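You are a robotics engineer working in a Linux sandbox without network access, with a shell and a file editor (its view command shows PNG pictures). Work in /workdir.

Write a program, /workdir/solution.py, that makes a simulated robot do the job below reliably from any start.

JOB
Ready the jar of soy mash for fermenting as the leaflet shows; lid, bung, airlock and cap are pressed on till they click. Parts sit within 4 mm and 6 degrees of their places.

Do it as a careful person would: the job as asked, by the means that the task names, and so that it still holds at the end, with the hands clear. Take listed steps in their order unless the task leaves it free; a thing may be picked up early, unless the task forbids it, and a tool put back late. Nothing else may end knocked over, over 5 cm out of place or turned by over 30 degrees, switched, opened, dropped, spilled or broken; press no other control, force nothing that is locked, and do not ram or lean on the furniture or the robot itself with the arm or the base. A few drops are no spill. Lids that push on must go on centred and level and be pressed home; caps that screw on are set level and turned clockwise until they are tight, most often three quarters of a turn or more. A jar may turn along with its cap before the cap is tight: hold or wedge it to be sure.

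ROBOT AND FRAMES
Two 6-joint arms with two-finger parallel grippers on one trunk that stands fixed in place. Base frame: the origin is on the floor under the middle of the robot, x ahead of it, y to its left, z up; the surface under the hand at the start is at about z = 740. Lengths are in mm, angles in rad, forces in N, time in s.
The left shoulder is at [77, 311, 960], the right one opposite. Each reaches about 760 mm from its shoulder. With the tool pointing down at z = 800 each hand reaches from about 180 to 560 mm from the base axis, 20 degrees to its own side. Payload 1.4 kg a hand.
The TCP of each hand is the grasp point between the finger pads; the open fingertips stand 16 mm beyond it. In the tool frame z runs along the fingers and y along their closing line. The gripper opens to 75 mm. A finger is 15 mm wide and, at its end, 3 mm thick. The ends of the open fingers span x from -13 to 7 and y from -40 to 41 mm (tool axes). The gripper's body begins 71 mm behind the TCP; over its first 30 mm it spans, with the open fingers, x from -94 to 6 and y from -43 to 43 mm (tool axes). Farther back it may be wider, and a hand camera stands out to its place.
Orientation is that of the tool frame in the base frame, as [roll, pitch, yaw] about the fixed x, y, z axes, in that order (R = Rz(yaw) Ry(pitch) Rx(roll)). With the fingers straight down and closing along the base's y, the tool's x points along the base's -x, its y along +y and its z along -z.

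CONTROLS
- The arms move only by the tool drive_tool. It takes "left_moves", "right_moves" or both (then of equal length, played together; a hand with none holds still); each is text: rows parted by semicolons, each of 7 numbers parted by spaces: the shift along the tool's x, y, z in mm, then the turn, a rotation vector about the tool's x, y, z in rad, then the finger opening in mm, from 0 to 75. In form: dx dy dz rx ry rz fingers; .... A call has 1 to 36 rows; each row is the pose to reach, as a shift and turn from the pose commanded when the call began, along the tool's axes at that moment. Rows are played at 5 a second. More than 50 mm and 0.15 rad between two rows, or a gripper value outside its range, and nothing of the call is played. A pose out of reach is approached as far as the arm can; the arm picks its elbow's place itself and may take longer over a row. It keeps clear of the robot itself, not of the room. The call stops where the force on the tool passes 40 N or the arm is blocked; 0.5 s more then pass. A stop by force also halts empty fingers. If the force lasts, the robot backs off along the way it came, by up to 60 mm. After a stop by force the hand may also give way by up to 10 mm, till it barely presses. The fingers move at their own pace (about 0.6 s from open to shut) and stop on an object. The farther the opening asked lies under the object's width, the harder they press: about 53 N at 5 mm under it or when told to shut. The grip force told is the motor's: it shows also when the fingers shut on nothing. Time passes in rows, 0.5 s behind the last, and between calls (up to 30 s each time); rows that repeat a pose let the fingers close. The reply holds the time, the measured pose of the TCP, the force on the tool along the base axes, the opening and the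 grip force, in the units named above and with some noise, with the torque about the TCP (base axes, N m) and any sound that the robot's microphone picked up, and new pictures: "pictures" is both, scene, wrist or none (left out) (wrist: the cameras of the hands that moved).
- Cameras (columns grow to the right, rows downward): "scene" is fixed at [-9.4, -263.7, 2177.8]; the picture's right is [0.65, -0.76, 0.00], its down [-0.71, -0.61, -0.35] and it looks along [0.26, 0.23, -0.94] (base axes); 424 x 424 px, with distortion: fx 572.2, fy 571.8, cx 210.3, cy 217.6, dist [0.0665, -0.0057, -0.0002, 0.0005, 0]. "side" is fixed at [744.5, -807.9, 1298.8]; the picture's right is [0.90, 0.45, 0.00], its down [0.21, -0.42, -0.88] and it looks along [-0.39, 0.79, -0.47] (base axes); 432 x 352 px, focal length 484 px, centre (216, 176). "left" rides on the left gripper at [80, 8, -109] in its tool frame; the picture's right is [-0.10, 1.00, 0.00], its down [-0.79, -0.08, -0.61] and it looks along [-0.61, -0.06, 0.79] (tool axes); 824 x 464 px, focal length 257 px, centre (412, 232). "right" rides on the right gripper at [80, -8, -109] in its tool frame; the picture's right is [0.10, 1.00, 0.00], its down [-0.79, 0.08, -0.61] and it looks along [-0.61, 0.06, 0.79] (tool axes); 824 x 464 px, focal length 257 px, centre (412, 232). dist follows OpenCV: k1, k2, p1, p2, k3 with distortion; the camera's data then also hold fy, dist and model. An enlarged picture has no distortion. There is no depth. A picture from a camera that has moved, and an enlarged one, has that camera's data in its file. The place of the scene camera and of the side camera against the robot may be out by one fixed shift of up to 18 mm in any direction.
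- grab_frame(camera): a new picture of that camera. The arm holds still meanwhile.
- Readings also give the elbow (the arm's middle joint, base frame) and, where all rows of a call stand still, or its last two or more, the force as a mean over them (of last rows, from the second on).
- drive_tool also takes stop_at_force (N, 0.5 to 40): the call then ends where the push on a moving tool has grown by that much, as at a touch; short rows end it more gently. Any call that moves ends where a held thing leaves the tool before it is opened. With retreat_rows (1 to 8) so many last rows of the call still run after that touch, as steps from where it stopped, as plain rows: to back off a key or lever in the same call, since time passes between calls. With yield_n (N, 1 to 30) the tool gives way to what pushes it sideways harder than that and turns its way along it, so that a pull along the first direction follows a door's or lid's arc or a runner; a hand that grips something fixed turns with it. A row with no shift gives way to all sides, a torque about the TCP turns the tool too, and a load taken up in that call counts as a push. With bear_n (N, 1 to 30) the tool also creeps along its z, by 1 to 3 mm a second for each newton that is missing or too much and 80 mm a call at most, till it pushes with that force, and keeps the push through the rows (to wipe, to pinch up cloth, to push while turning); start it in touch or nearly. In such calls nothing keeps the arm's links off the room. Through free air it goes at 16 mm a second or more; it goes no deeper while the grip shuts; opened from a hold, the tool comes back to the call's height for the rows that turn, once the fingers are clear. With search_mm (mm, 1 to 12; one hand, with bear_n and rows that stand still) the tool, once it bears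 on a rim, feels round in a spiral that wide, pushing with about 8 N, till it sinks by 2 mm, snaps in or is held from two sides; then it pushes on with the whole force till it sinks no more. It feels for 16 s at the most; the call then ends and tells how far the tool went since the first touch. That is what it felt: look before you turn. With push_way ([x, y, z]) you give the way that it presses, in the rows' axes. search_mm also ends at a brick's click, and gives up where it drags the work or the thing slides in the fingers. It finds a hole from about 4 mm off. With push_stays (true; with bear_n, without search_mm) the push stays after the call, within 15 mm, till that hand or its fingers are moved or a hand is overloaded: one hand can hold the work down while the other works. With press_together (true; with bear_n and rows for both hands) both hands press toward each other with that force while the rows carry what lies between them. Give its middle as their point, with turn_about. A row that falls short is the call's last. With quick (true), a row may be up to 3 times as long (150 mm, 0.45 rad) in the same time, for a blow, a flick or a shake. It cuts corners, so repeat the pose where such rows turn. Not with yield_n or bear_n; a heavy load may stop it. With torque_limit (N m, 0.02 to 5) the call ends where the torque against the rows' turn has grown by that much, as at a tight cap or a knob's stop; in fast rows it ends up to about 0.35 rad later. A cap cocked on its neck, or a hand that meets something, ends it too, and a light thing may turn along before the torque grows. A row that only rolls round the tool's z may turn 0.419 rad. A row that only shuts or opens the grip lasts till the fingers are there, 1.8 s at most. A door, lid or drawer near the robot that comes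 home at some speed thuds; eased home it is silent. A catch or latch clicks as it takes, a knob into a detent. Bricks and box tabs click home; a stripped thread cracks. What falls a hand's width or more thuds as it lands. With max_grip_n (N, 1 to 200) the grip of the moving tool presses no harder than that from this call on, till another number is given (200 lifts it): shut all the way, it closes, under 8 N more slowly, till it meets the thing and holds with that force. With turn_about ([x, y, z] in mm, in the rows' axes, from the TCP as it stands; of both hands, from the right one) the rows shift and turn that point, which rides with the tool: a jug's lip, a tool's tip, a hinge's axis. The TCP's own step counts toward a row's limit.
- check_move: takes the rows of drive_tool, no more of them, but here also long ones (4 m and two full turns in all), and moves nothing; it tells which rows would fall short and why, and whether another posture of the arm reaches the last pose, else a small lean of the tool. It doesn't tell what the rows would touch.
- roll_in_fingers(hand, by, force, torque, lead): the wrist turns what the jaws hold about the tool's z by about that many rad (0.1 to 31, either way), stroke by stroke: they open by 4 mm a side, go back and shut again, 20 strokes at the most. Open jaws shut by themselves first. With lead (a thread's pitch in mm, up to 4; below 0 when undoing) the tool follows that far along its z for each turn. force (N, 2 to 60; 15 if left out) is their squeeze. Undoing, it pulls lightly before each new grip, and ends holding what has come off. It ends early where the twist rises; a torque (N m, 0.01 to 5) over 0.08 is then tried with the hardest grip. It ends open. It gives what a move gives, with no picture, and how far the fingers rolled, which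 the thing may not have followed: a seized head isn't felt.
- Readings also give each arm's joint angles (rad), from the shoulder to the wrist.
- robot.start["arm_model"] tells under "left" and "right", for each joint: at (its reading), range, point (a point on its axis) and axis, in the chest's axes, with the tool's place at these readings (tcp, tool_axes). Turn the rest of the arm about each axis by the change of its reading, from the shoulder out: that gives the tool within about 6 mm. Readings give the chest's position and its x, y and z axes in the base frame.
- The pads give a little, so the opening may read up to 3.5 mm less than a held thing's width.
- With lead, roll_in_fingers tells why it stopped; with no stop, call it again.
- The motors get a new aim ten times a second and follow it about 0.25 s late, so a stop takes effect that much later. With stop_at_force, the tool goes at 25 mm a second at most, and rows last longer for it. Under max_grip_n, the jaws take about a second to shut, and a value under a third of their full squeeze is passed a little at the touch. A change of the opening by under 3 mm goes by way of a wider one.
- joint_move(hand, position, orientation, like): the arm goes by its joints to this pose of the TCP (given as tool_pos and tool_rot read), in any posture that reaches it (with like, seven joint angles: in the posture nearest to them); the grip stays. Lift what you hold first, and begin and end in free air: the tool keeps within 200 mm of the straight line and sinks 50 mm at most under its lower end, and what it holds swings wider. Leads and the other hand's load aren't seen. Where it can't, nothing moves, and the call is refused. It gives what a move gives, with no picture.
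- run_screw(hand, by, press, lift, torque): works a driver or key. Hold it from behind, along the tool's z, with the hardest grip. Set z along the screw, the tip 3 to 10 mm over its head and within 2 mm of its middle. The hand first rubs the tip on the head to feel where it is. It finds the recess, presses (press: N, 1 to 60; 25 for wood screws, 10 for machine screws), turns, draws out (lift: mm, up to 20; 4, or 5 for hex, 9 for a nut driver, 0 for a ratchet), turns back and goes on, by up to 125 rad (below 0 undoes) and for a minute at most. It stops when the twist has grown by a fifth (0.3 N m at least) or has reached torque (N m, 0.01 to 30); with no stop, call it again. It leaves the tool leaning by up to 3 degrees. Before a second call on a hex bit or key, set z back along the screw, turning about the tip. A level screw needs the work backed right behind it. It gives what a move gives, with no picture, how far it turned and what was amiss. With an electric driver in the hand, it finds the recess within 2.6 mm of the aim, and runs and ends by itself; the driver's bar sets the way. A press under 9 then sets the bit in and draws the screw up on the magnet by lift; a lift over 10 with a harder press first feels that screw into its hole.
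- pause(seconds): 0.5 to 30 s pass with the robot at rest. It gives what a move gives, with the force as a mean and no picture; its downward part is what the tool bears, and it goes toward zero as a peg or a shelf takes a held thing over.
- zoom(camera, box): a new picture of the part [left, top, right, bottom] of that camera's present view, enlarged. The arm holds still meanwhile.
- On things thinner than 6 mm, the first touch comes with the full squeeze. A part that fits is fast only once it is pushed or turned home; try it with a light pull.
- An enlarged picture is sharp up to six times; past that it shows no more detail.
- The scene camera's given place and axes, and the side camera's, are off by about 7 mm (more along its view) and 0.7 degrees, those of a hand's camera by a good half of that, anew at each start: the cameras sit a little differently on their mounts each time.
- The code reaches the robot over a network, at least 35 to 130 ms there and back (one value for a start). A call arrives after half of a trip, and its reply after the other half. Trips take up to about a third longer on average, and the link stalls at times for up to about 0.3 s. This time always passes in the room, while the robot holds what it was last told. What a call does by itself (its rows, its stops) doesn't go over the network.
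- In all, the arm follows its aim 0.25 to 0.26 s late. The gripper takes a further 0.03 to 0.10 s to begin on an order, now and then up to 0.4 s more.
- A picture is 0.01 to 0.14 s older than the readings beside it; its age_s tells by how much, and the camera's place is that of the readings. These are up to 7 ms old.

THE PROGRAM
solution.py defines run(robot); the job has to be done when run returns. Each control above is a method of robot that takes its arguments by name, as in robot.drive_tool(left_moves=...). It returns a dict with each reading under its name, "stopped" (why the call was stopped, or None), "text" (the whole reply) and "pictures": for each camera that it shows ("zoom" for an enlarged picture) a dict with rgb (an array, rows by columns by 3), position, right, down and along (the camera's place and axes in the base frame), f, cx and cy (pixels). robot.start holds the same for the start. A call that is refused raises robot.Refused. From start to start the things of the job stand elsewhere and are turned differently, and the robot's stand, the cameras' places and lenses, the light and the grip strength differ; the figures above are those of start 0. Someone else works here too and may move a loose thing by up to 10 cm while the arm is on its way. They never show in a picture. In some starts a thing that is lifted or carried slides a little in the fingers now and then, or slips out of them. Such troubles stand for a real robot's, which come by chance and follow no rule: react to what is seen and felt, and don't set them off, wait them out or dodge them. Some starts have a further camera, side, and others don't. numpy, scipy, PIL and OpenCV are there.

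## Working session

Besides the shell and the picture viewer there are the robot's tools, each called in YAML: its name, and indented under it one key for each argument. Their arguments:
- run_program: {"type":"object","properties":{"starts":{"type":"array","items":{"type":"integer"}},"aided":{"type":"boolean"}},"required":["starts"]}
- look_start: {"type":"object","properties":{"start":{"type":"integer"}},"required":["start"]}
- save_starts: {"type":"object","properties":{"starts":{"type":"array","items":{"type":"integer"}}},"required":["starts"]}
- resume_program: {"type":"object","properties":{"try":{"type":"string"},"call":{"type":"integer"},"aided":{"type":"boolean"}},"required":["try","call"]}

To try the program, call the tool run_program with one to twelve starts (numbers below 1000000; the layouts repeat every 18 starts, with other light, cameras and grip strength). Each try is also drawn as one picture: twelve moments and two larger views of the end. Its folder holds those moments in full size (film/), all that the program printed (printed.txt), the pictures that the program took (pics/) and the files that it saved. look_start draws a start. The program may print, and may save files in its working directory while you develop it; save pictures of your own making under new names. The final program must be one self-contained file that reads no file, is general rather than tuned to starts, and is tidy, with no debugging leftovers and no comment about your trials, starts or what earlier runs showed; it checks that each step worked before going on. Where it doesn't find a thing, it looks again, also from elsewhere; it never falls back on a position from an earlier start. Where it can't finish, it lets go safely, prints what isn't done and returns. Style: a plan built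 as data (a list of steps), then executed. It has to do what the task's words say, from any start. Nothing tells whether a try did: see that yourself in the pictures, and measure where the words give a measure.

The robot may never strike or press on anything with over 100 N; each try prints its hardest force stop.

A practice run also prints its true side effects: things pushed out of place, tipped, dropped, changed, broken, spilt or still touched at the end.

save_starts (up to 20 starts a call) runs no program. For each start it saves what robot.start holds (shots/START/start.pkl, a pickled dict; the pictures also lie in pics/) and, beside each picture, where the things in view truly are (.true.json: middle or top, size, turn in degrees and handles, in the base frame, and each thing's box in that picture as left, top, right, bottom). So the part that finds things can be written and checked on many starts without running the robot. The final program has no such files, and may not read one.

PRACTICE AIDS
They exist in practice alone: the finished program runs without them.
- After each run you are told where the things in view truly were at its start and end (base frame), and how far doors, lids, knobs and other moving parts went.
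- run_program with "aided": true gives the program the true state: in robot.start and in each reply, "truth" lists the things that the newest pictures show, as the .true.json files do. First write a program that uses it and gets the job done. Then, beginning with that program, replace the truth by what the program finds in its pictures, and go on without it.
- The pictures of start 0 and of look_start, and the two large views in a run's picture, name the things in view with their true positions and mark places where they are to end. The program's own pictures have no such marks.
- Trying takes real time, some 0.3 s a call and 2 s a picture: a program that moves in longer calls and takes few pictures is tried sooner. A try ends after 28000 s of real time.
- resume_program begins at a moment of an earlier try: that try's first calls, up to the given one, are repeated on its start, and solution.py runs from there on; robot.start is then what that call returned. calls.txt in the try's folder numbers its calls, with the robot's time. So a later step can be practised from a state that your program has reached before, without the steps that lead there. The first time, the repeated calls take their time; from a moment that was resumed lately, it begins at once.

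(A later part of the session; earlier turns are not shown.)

```bash
cd /workdir; cat src/50_arm.py src/60_bench.py
```

```text
# ---------------------------------------------------------------------------------- arms

GRIP_POINT = np.array([1.0, 0.0, 10.0])
FINGERTIP = np.array([6.0, 0.0, 16.0])
PALM = Shape(tube(0, 65, 0, 200))
PALM_SEAT = Pose([-44, 0, -271])
CAMERA_HOUSING = Shape(tube(0, 22, 0, 28))
CAMERA_HOUSING_SEAT = Pose([85, 0, -131])
TRUNK = [(Box(326, 960, 236), Pose([0, 0, TABLE]))] + [
    (Shape(tube(0, 64, 0, 270)), Pose([x, y, TABLE])) for x, y in ((60, 300), (0, 0), (60, -300))]
ARM_THICKNESS = 112


def hand_cloud(opening):
    """Points all over a hand, in the tool's frame."""
    sections = [Fingers(opening).section(side, back) for side in (1, -1) for back in (0, 4, 8, 13, 19, 26, 35, 46, 60, 78)]
    fingers = [np.linspace(corners[:2], corners[2:], int(np.ptp(corners[:, 0]) / 9) + 2).reshape(-1, 3) for corners in sections]
    heels = [(x, side * (opening / 2 + y), z) for x, z in ((-66, -42), (-80, -46), (-96, -49), (-96, -60))
             for side in (1, -1) for y in (0, 12)]
    palm = itertools.product(np.linspace(-94, 8, 6), np.linspace(-58, 58, 7), (-71, -103, -135))
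    camera = itertools.product((25, 48, 71, 99), (-20, 0, 20), (-103, -131))
    wrist = itertools.product((-80, -8), (-40, 0, 40), (-170, -220, -270))
    return np.vstack([*fingers, *heels, *palm, *camera, *wrist])


HAND_SWEEP = np.vstack([hand_cloud(opening) for opening in (0, 38, 75)])
HAND = Cloud(HAND_SWEEP)


def hand_screens(tool):
    return [(PALM, tool * PALM_SEAT), (CAMERA_HOUSING, tool * CAMERA_HOUSING_SEAT)]


class Arm:
    """Moves one arm to true tool poses, making up for its calibration and its joints' friction."""

    STIFFNESS = np.array([80, 80, 80, 10, 10, 10]) * 1000.0
    FRICTION = np.array([4.5, 14, 10, 9, 7, 6]) * 1e-3
    LEVERS = np.array([500, 450, 400, 300, 250, 200])
    SHOULDER = np.eye(6)[1]

    def __init__(self, robot, side):
        self.robot, self.side, self.partner = robot, side, None
        self.rig = ArmRig(robot.start, side)
        self.chain = self.rig.chain
        self.ways = np.ones(6)
        self.kicks = np.tile(1.4 * self.FRICTION, (2, 1))
        self.opening = 75.0
        self.clicked, self.latches = False, 0
        self.load = self.load_seat = self.hold = None
        self.misses = 0  # how often the cameras have failed to make out the load
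        self.outward = 1 if side == "left" else -1
        self.parking = Pose([280, 450 * self.outward, 990], tool_rotation(0, 0))
        self.lookouts = [Pose([x, y * self.outward, 940], tool_rotation(azimuth * self.outward * DEGREE, pitch * DEGREE))
                         for x, y, azimuth, pitch in ((420, 330, 0, 12), (340, 260, 15, 30), (420, 170, -35, 28))]
        self.read(robot.start)
        self.command, self.adrift = self.reading, True

    def anchor(self):
        """Commands the very pose that was last read, so that the rows to come have a known origin."""
        angles = Rotation.from_matrix(self.reading.rotation).as_euler("xyz")
        with contextlib.suppress(self.robot.Refused):
            reply = self.robot.joint_move(hand=self.side, position=self.reading.position.tolist(),
                                          orientation=angles.tolist(), like=np.insert(self.joints, 2, 0).tolist())
            self.command, self.adrift = self.reading, False
            self.read(reply)

    def read(self, reply):
        rotation = Rotation.from_euler("xyz", reply[self.side + "_tool_rot"]).as_matrix()
        self.reading = Pose(reply[self.side + "_tool_pos"], rotation)
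        coarse = np.array(reply[self.side + "_joint angles"])[Chain.JOINTS]
        self.joints = self.chain.inverse(self.reading, coarse)
        self.width = reply[self.side + "_gripper_width"]
        self.force = np.array(reply[self.side + "_wrist_force"])
        snaps = reply["text"].count("snap") + reply["text"].count("click")
        self.clicked |= snaps > 0
        self.latches += snaps - reply["text"].count("pop")

    @property
    def true_joints(self):
        return self.rig.true_joints(self.joints, self.ways)

    @property
    def posture(self):
        return self.joints.copy(), self.ways.copy()

    @property
    def tool(self):
        return self.chain.forward(self.true_joints)[0]

    @property
    def cloud(self):
        """Points on the hand and its load, in the tool's frame."""
        if self.load is None:
            return hand_cloud(self.opening)
        return np.vstack([hand_cloud(self.width), self.load_seat.outward(self.load.shape.skin)])

    def elbow_room(self, joints, links):
        """The room that the arm would have at some joint angles, beside the links of the other."""
        return length(self.chain.links(joints)[:, None] - links).min() - ARM_THICKNESS

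    def bearing(self, joints, point, force):
        """By how much the soft joints must be aimed past their places to lift a point of the tool with a force."""
        return self.chain.forward(joints, point)[1][2] * force / self.STIFFNESS

    def send(self, aims, **options):
        """Plays the motors' aims, one a row, with the load's weight made up for and long steps divided."""
        if self.load:
            aims = [aim + self.bearing(aim, self.load_seat.at(self.load.shape.middle), self.load.weight) for aim in aims]
        poses, commands = [], [self.chain.forward(aim.clip(self.chain.low + 0.01, self.chain.high - 0.01))[0] for aim in aims]
        for before, after in zip([self.command] + commands, commands):
            step = before.step_to(after)
            count = int(max(length(step[:3]) / 48, length(step[3:]) / 0.14)) + 1
            poses += [before.toward(after, i / count) for i in range(1, count)] + [after]
        for first in range(0, len(poses), 36):
            batch = poses[first:first + 36]
            steps = [self.command.inverse() * pose for pose in batch]
            rows = [np.r_[step.position, turn_vector(step.rotation), self.opening] for step in steps]
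            text = "; ".join(" ".join(f"{number:.5f}" for number in row) for row in rows)
            try:
                reply = self.robot.drive_tool(**{self.side + "_moves": text}, **options)
            except self.robot.Refused as refusal:
                raise Setback(f"the {self.side} arm refused a move: {refusal}") from refusal
            self.read(reply)
            if reply["stopped"] or "out of reach" in reply["text"]:
                for arm in self, self.partner:  # a stop leaves both commanded to where they are
                    arm.command, arm.adrift = arm.reading, True
                raise Setback(f"the {self.side} arm did not get there ({reply['stopped'] or 'out of reach'})")
            self.command = batch[-1]

    def follow(self, path):
        """Leads the joints through true angles, each aimed past its goal by its friction while it moves."""
        last, aims, lead = self.true_joints, [], np.zeros(6)
        for joints in path:
            moving = abs(joints - last) > 3e-3
            self.ways = np.where(moving, np.sign(joints - last), self.ways)
            last, lead = np.where(moving, joints, last), np.where(moving, self.ways * self.FRICTION, lead)
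            aims.append(self.rig.read_joints(joints, self.ways) + lead)
        self.send(aims + [aims[-1], aims[-1] - lead])

    def reach(self, goal):
        """The true joint angles for a tool pose, or None if it lies beyond comfortable reach."""
        joints = self.chain.solve(goal)
        return joints if joints is not None and self.chain.spare(joints - self.rig.values[:6]).min() > 0.08 else None

    def nearest(self, goal, joints):
        """The true joint angles, within the limits, that come nearest to a tool pose."""
        zeros = self.rig.values[:6]
        return self.chain.inverse(goal, joints, self.chain.low + zeros + 0.04, self.chain.high + zeros - 0.04)

    def travel(self, stations):
        """Goes through some sets of joint angles, easing in and out of each."""
        if self.adrift:
            self.anchor()
        path = []
        for start, end in zip([self.true_joints] + stations, stations):
            shares = np.linspace(0, 1, int(length((end - start) * self.LEVERS) / 25) + 3)[1:]
            path += [start + (end - start) * share ** 2 * (3 - 2 * share) for share in shares]
        self.follow(path)

    def glide(self, goal, pace=8.0):
        """Goes to a pose along a straight line."""
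        tool, joints, path = self.tool, self.true_joints, []
        distance = length(tool.step_to(goal) * [1, 1, 1, 200, 200, 200])
        for share in np.linspace(0, 1, int(distance / pace) + 2)[1:]:
            joints = self.nearest(tool.toward(goal, share), joints)
            path.append(joints)
        self.follow(path)

    def settle(self, goal, point, tolerance=0.4):
        """Brings a point of the tool onto its goal, sideways exactly. Shoulder and wrist alone make the last steps."""
        aim, fine = self.joints.copy(), [1, 3, 4]
        for _ in range(12):
            tool, jacobian = self.chain.forward(self.true_joints, point)
            miss, step = (tool * Pose(point)).step_to(goal * Pose(point)), np.zeros(6)
            if length(miss[:2]) > 5 or length(miss[3:5]) > 1.8 * DEGREE:
                step = np.linalg.solve(jacobian, miss + [0, 0, 2, 0, 0, 0])
                aim = self.joints + step
            elif length(miss[:2]) > tolerance or not -3 < miss[2] < 2:
                step[fine] = np.linalg.lstsq(jacobian[:3, fine], miss[:3], rcond=0.05)[0]
                step *= abs(step) * length(jacobian[:3].T) > [0, 2, 0, 0.6 * tolerance, 0.6 * tolerance, 0]
                aim[fine] = (self.joints + step)[fine]
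            if not step.any():
                return
            self.kick(aim, step)

    def kick(self, aim, step):
        """Moves sticking joints by a small step to their aim, with a short pulse whose size is learnt."""
        before, which = self.joints, ((step > 0).astype(int), np.arange(6))
        self.send([aim + np.sign(step) * self.kicks[which], aim, aim])
        gone = self.joints - before
        self.ways = np.where(abs(gone) > 4e-3, np.sign(gone), self.ways)
        short = np.clip((step - gone) * np.sign(step), -0.005, 0.005)
        self.kicks[which] = np.clip(self.kicks[which] + short, 0, 3 * self.FRICTION)

    def dip(self, depth):
        """Lowers the fingertips by the shoulder alone, while the other joints stick."""
        rate = -self.chain.forward(self.true_joints, FINGERTIP)[1][2] @ self.SHOULDER
        step = self.SHOULDER * (depth / rate + self.FRICTION)
        self.ways[self.SHOULDER > 0] = 1
        self.send([self.joints + step * share for share in np.linspace(0, 1, int(depth / 2) + 4)[1:]])

    def press(self, force):
        """Bears straight down with the fingertips, led by the shoulder, with a force that swells and fades."""
        push, slip = self.bearing(self.true_joints, FINGERTIP, -force), self.SHOULDER * self.FRICTION
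        swell = [self.joints + push * share + slip for share in np.linspace(0, 1.25, 11).clip(max=1)]
        fade = [self.joints + push * share - slip for share in np.linspace(0.8, -0.2, 6).clip(0)]
        self.send(swell + fade + [self.joints])

    def comes_loose(self):
        """Lifts the load a little, which is a light pull if it is fast, and tells whether it came along."""
        start = self.tool
        self.glide(start.moved(16 * UP), 4)
        return self.tool.position[2] > start.position[2] + 6

    def set_fingers(self, opening, rows=2, **options):
        self.opening = float(np.clip(opening, 0, 75))
        self.send([self.joints] * rows, **options)

    def grips(self, site):
        """Shuts the fingers with full force and tells whether they have something as wide as a site between them."""
        self.set_fingers(0, max_grip_n=200)
        return max(site.width - 5, 0.8) < self.width < site.width + 2
# ---------------------------------------------------------------------------------- the bench

HOVER = 45
SLACK = 12.0  # how far from its last place a loose thing is looked for
SURPRISING = 30.0  # the squared distance, in standard deviations, from which a match belies a landmark
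TOUCHING = -1000  # added to the margin of a way that would touch something


def raised(tool, height=HOVER):
    """A tool pose, lifted in the plane between its jaws."""
    jaws = tool.rotation[:, 1]
    return tool.moved(height * unit(UP - jaws * jaws[2]))


def clearance(cloud, tools, obstacles):
    """For each tool pose, the room that a cloud of points has to spare; farther from the fingertips it needs more."""
    points = np.array([tool.outward(cloud) for tool in tools])
    gaps = points[..., 2] - TABLE
    for body, pose in obstacles:
        gaps = np.minimum(gaps, body.distance(pose.inward(points)))
    return (gaps - 1 - 0.05 * np.maximum(16 - cloud[:, 2], 0)).min(1)


def route_margin(tools, gaps):
    """How much more room a way has than is wanted, which grows with the distance from its ends."""
    places = np.array([tool.position for tool in tools])
    from_ends = length(places - places[[0, -1], None])
    wanted = gaps[[0, -1], None] + 0.15 * from_ends
    touches = (gaps < np.minimum(wanted[0], 0)) & (from_ends.min(0) > 12)
    return (gaps - wanted.min(0).clip(max=25)).min() + TOUCHING * touches.any()


def zoom_box(view, points, margin):
    """The part of a picture that holds some points and a margin in mm, enlarged six times at the most."""
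    pixels = view.project(points)[0].clip(0, view.size)
    low, high = pixels.min(0), pixels.max(0)
    half = np.clip(((high - low + 2 * margin / view.grain(points.mean(0))) / view.size).max(), 1 / 6, 1) * view.size / 2
    middle = np.clip((low + high) / 2, half, view.size - half)
    return [round(float(value)) for value in (*(middle - half), *(middle + half))]


def seats_after(steps):
    """The jar and the parts that some steps put on it, with the heights of their feet over the table."""
    seats = {JAR: 0.0}
    for step in steps:
        if step.base in seats:
            seats[step.part] = seats[step.base] + step.seat
    return seats


def stacked(seats):
    """The shape of some parts together."""
    return Shape(*[outline + [0, seat] for thing, seat in seats.items() if not thing.shape.clear for outline in thing.shape.outlines])


class Bench:
    """Knows where everything is, looks with the cameras and moves the arms clear of it all."""

    SEARCH_ORDER = [LID, PLATE, RING, *WEIGHTS, CAP, FLOAT, BUNG, HIGH_POST, LOW_POST, AIRLOCK, THERMOMETER]

    def __init__(self, robot):
        self.robot = robot
        self.arms = [Arm(robot, side) for side in ("left", "right")]
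        self.arms[0].partner, self.arms[1].partner = self.arms[::-1]
        self.scene = FixedRig(robot.start["pictures"]["scene"])
        self.calibration = Calibration([self.scene] + [arm.rig for arm in self.arms])
        self.overview, self.fixtures = None, []
        self.marks, self.done = {}, []
        self.tried = []  # the tool poses used in this step
        self.suspect = None  # a place that a close look has not borne out; the next search passes it over

    def pose(self, thing):
        for arm in self.arms:
            if arm.load is thing:
                return arm.tool * arm.load_seat
        return self.marks[thing].pose

    @property
    def assembly(self):
        return seats_after(self.done)

    @property
    def clicked(self):
        return any(arm.clicked for arm in self.arms)

    def latched(self, steps):
        """Whether all the catches of some steps were heard to take, and none to pop loose since."""
        return sum(arm.latches for arm in self.arms) >= sum(bool(step.press) for step in steps)

    def forget_clicks(self):
        for arm in self.arms:
            arm.clicked = False

    def stand(self, thing, position, doubt=2.0):
        """Gives a thing a new landmark, upright and at a well known height."""
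        self.marks[thing] = Landmark(Pose(position), doubt, 0.7, 0.007)

    def shift_assembly(self, leader, shift):
        """Where the jar or a part on it was found to have moved, all the rest has gone along."""
        if leader in self.assembly and length(shift) > 4:
            for thing in [*self.assembly, SLEEVE]:
                if thing in self.marks and thing is not leader:
                    self.stand(thing, self.pose(thing).position + shift * [1, 1, 0], 4)

    def complete(self, step):
        self.stand(step.part, self.pose(step.part).position)
        self.done.append(step)
        self.tried = []
        self.forget_clicks()

    def obstacles(self, without=None):
        bulk = {JAR: GLASS, CAP: TOWER if CAP in self.assembly else CAP.shape}
        return TRUNK + self.fixtures + [(bulk.get(thing, thing.shape), self.pose(thing))
                                        for thing in self.marks if thing is not without]

    def screens(self, seen):
        """What can hide a thing. The sleeve is too faint to be measured through the glass."""
        return [(GLASS if (thing, seen) == (JAR, SLEEVE) else thing.shape, self.pose(thing))
                for thing in self.marks if thing is not seen and not thing.shape.clear]

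    def adjust(self):
        self.calibration.adjust()
        self.fixtures = self.overview.fixtures()

    def survey(self):
        """Parks the arms and finds everything anew from above, except for the jar if that is still in its place."""
        self.park()
        self.overview = Survey(take_overview(self.robot, "scene", self.scene))
        self.overview.find_boards()
        kept = [arm.load for arm in self.arms] + [*self.assembly, SLEEVE] * self.jar_in_place()
        self.marks = {thing: mark for thing, mark in self.marks.items() if thing in kept}
        self.search(self.overview)

    def seek(self, thing):
        """Makes sure that a thing's place is known; if need be, the hands' cameras look down on the table for it."""
        for arm, lookout in [(arm, arm.lookouts[i]) for i in range(3) for arm in self.arms if not arm.load]:
            if thing not in self.marks:
                self.move(arm.partner, arm.partner.parking)
                self.move(arm, lookout)
                survey = Survey(take_overview(self.robot, arm.side, arm.rig, arm.posture))
                survey.view.screens.append((Fingers(arm.width), arm.tool))
                self.search(survey)
        if thing not in self.marks:
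            raise Setback(f"the {thing.name} is not to be seen")

    def jar_in_place(self):
        if not self.assembly.keys() <= self.marks.keys():
            return False
        shapes = stacked(seats_after(self.done)), stacked(seats_after(PLAN[:len(self.done) + 1]))
        return any(match.quality > 0.55 for shape in shapes
                   for match in find_shape(self.overview.view, shape, self.pose(JAR), 5, 3, 0.01))

    def search(self, survey):
        """Finds the things whose places are not known in a picture from above."""
        for thing in self.marks:
            survey.strike(thing.shape, self.pose(thing))
        if JAR not in self.marks:
            self.find_loose(survey, LID, 0.8)  # first, as it looks much like the jar
            self.find_assembly(survey)
        if JAR in self.marks:
            survey.strike(GLASS, self.pose(JAR))
            self.find_sleeve(survey)
        for step in PLAN[len(self.done):][:1]:
            if step.base in self.marks:
                survey.strike(step.part.shape, Pose(self.pose(step.base).at(step.seat)))
        for thing in self.SEARCH_ORDER:
            if thing is RING:
                survey.find_leaflet()
            self.find_loose(survey, thing, 0.4 if survey is self.overview else 0.6)
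        self.suspect = None
        self.adjust()

    def enter(self, survey, thing, shape, mark, match):
        self.marks[thing] = mark
        self.calibration.add(survey.view, mark, match)
        survey.strike(shape, match.pose)
        survey.view.screens.append((shape, mark.pose))

    def find_loose(self, survey, thing, least_quality):
        if thing in self.marks or thing in self.assembly:
            return
        match = survey.search(thing.shape, thing.colour.likeness(survey.tints), thing.rests)
        if match.quality >= least_quality:
            mark = self.overview.landmark(survey.view, thing.shape, match.pose, 25 * DEGREE)
            if self.suspect is None or length(mark.pose.at(thing.shape.middle) - self.suspect) > 12:
                self.enter(survey, thing, thing.shape, mark, match)

    def find_assembly(self, survey):
        """Finds the jar with all that is on it."""
        shape = stacked(self.assembly)
        likeness = np.max([thing.colour.likeness(survey.tints) for thing in self.assembly if thing.shape.radius > 25], 0)
        match = survey.search(shape, likeness, [0], 0.02)
        if match is not NO_MATCH:
            jar = Pose(set_down(survey.view, shape, turned(shape, match.pose, UP), TABLE + shape.corners[:, 1].min()).position)
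            for thing, seat in self.assembly.items():
                self.stand(thing, jar.at(seat), 8)
            self.enter(survey, JAR, shape, Landmark(jar, 20, 0.5, 0.003), match)

    def find_sleeve(self, survey):
        jar = self.pose(JAR)
        match = NO_MATCH if SLEEVE in self.marks else survey.search_sleeve(jar)
        if match is not NO_MATCH:
            place = jar.position + SLEEVE_OFFSET * unit((match.pose.position - jar.position) * [1, 1, 0])
            self.enter(survey, SLEEVE, SLEEVE.shape, Landmark(Pose(place), 20, 0.5, 0.003), match)

    def frame(self, arm):
        """The geometry of the picture that a hand's camera would take now."""
        return View(self.robot.start["pictures"][arm.side], arm.rig, arm.posture)

    def photograph(self, arm, box):
        return View(self.robot.zoom(camera=arm.side, box=box)["pictures"]["zoom"], arm.rig, arm.posture)

    def calibrate(self):
        """Seats each hand's camera by its fingertips, and has it look over the table from several sides."""
        for arm in self.arms:
            eyes = []
            for lookout in arm.lookouts:
                self.move(arm, lookout)
                tips = arm.tool.outward(np.vstack([Fingers(arm.width).section(side, 0) for side in (1, -1)]))
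                eyes.append(find_fingertips(self.photograph(arm, zoom_box(self.frame(arm), tips, 20)), arm.tool, arm.width))
                arm.rig.rough_seat = Pose(np.median(eyes, 0), arm.rig.rough_seat.rotation)
                self.look(arm)
            self.move(arm, arm.parking)

    def look(self, arm, wanted=(), loose=False):
        """Measures all that a hand's camera shows around the wanted things; gives the quality of each sighting."""
        frame = self.frame(arm)
        box = [0, 0, *frame.size.tolist()]
        if wanted:
            doubt = max(self.calibration.uncertainty(frame, self.marks[thing]).diagonal()[:3].max() for thing in wanted) ** 0.5
            points = np.vstack([self.pose(thing).outward(thing.shape.skin) for thing in wanted])
            leeway = max(SLACK + 2 * abs(thing.shape.bulk - thing.shape.middle) for thing in wanted) if loose else 0
            box = zoom_box(frame, points, 3 + 3 * doubt + leeway)
        view = self.photograph(arm, box)
        hands = [(Fingers(hand.width), hand.tool) for hand in self.arms] + hand_screens(arm.partner.tool)
        found = {}
        for thing in sorted(self.marks, key=lambda thing: (thing not in wanted, -thing.shape.size)):
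            view.screens = hands + self.screens(thing)
            middle, skin = self.pose(thing).at(thing.shape.middle), self.pose(thing).outward(thing.shape.skin)
            if view.grain(middle) > thing.shape.size / 14 or view.shows(skin).mean() < (0.15 if thing in wanted else 0.5):
                continue
            match = self.sight_loose(view, thing) if loose and thing in wanted else self.sight(view, thing)
            if match.quality > (0.4 if thing in wanted else 0.55):
                self.calibration.add(view, self.marks[thing], match)
                found[thing] = match.quality
                if len(found) < 3 and not wanted:
                    self.adjust()
        view.rgb = None
        self.adjust()
        return found

    def matches(self, view, thing, slack=0.0):
        """The matches for a thing as far around its landmark as that is uncertain, and some slack more."""
        mark = self.marks[thing]
        covariance, ray = self.calibration.uncertainty(view, mark), unit(mark.pose.position - view.pose.position)
        spread = np.sqrt(covariance.diagonal())
        return find_shape(view, thing.shape, mark.pose, min(3 * spread[:3].max() + slack, 45),
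                          np.sqrt(ray @ covariance[:3, :3] @ ray) + slack / 4, np.median(spread[3:]) + slack / 400)

    def sight(self, view, thing):
        """The best match for a thing that agrees with its landmark."""
        rated = [(match, self.calibration.surprise(view, self.marks[thing], match)) for match in self.matches(view, thing)]
        rated = [(match.quality - surprise / 300, match) for match, surprise in rated if surprise < SURPRISING]
        return max(rated, key=lambda result: result[0], default=(0, NO_MATCH))[1]

    def sight_loose(self, view, thing):
        """The best match for a thing that may have shifted or tipped; if it has, it gets a new landmark."""
        mark, shape = self.marks[thing], thing.shape
        match = best_of(self.matches(view, thing, SLACK))
        grounded = shape.lowest(mark.pose)[2] < BOARD_TOP + 15
        if grounded and (match.quality < 0.8 or len(thing.rests) > 1):
            floor = self.overview.floor(view, shape, mark.pose)[0]
            rival = best_of(find_resting(view, shape, mark.pose.at(shape.bulk), thing.rests, floor))
            match = rival if rival.quality > match.quality + 0.03 else match
        shifted = mark not in self.calibration.landmarks or self.calibration.surprise(view, mark, match) > SURPRISING
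        if match.quality < (0.6 if shifted else 0.5):
            return NO_MATCH
        if shifted:
            self.marks[thing] = (self.overview.landmark(view, shape, match.pose, 4 * DEGREE) if grounded
                                 else Landmark(match.pose, 20, 4, 0.25))
        return match

    def lift(self, arm, least):
        """Raises a hand straight up, until it and its load are clear of all things; an empty hand then opens."""
        tools = [raised(arm.tool, min(height, HOVER)).moved(UP * max(height - HOVER, 0)) for height in range(least, 140, 5)]
        tools = list(itertools.takewhile(lambda tool: arm.reach(tool) is not None, tools)) or tools[:1]
        gaps = clearance(arm.cloud if arm.load else HAND_SWEEP, tools, self.obstacles(without=arm.load))
        arm.glide(tools[np.argmax(gaps.clip(max=15))], 6)
        if not arm.load and arm.opening < 75:
            arm.set_fingers(75)

    def route(self, arm, goal, joints):
        """The margin and the stations of the lowest way to a pose that keeps an arm and its load well clear."""
        other, cloud = arm.partner, arm.cloud
        surroundings, links = (self.obstacles(without=arm.load), [(HAND, other.tool)]), other.chain.links(other.true_joints)
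        best, most = None, -np.inf
        for detour, level in itertools.product(([], [arm.chain.solve(arm.parking)]), TABLE + np.arange(0, 360, 40)):
            up, over = (arm.nearest(pose.moved(UP * max(level - pose.position[2], 0)), near)
                        for pose, near in ((arm.tool, arm.true_joints), (goal, joints)))
            legs = list(itertools.pairwise([arm.true_joints, up, *detour, over, joints]))
            path = np.vstack([np.linspace(start, end, int(length((end - start) * arm.LEVERS) / 12) + 2) for start, end in legs])
            tools = [arm.chain.lay_out(between)[0] for between in path]
            gaps = [clearance(cloud, tools, obstacles) for obstacles in surroundings]
            gaps.append(np.array([arm.elbow_room(between, links) for between in path]))
            margin = min(route_margin(tools, some) for some in gaps)
            if margin > most + 1:
                best, most = [end for start, end in legs if abs(end - start).max() > 0.005], margin
            if most > -2:
                break
        return most, best

    def move(self, arm, goal, make_way=True):
        """Takes a hand to a pose; the other hand is parked if it is in the way."""
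        joints = arm.chain.solve(goal)
        if joints is None:
            raise Setback(f"the {arm.side} arm cannot reach that far")
        if abs(joints - arm.true_joints).max() < 0.025:
            return
        margin, stations = self.route(arm, goal, joints)
        if margin < TOUCHING / 2 and make_way:
            self.move(arm.partner, arm.partner.parking, make_way=False)
            margin, stations = self.route(arm, goal, joints)
        if margin < TOUCHING / 2 and goal is not arm.parking:
            raise Setback(f"the {arm.side} arm has no clear way")
        arm.travel(stations)

    def park(self):
        for arm in sorted(self.arms, key=lambda arm: -arm.tool.position[2]):
            self.move(arm, arm.parking)
```

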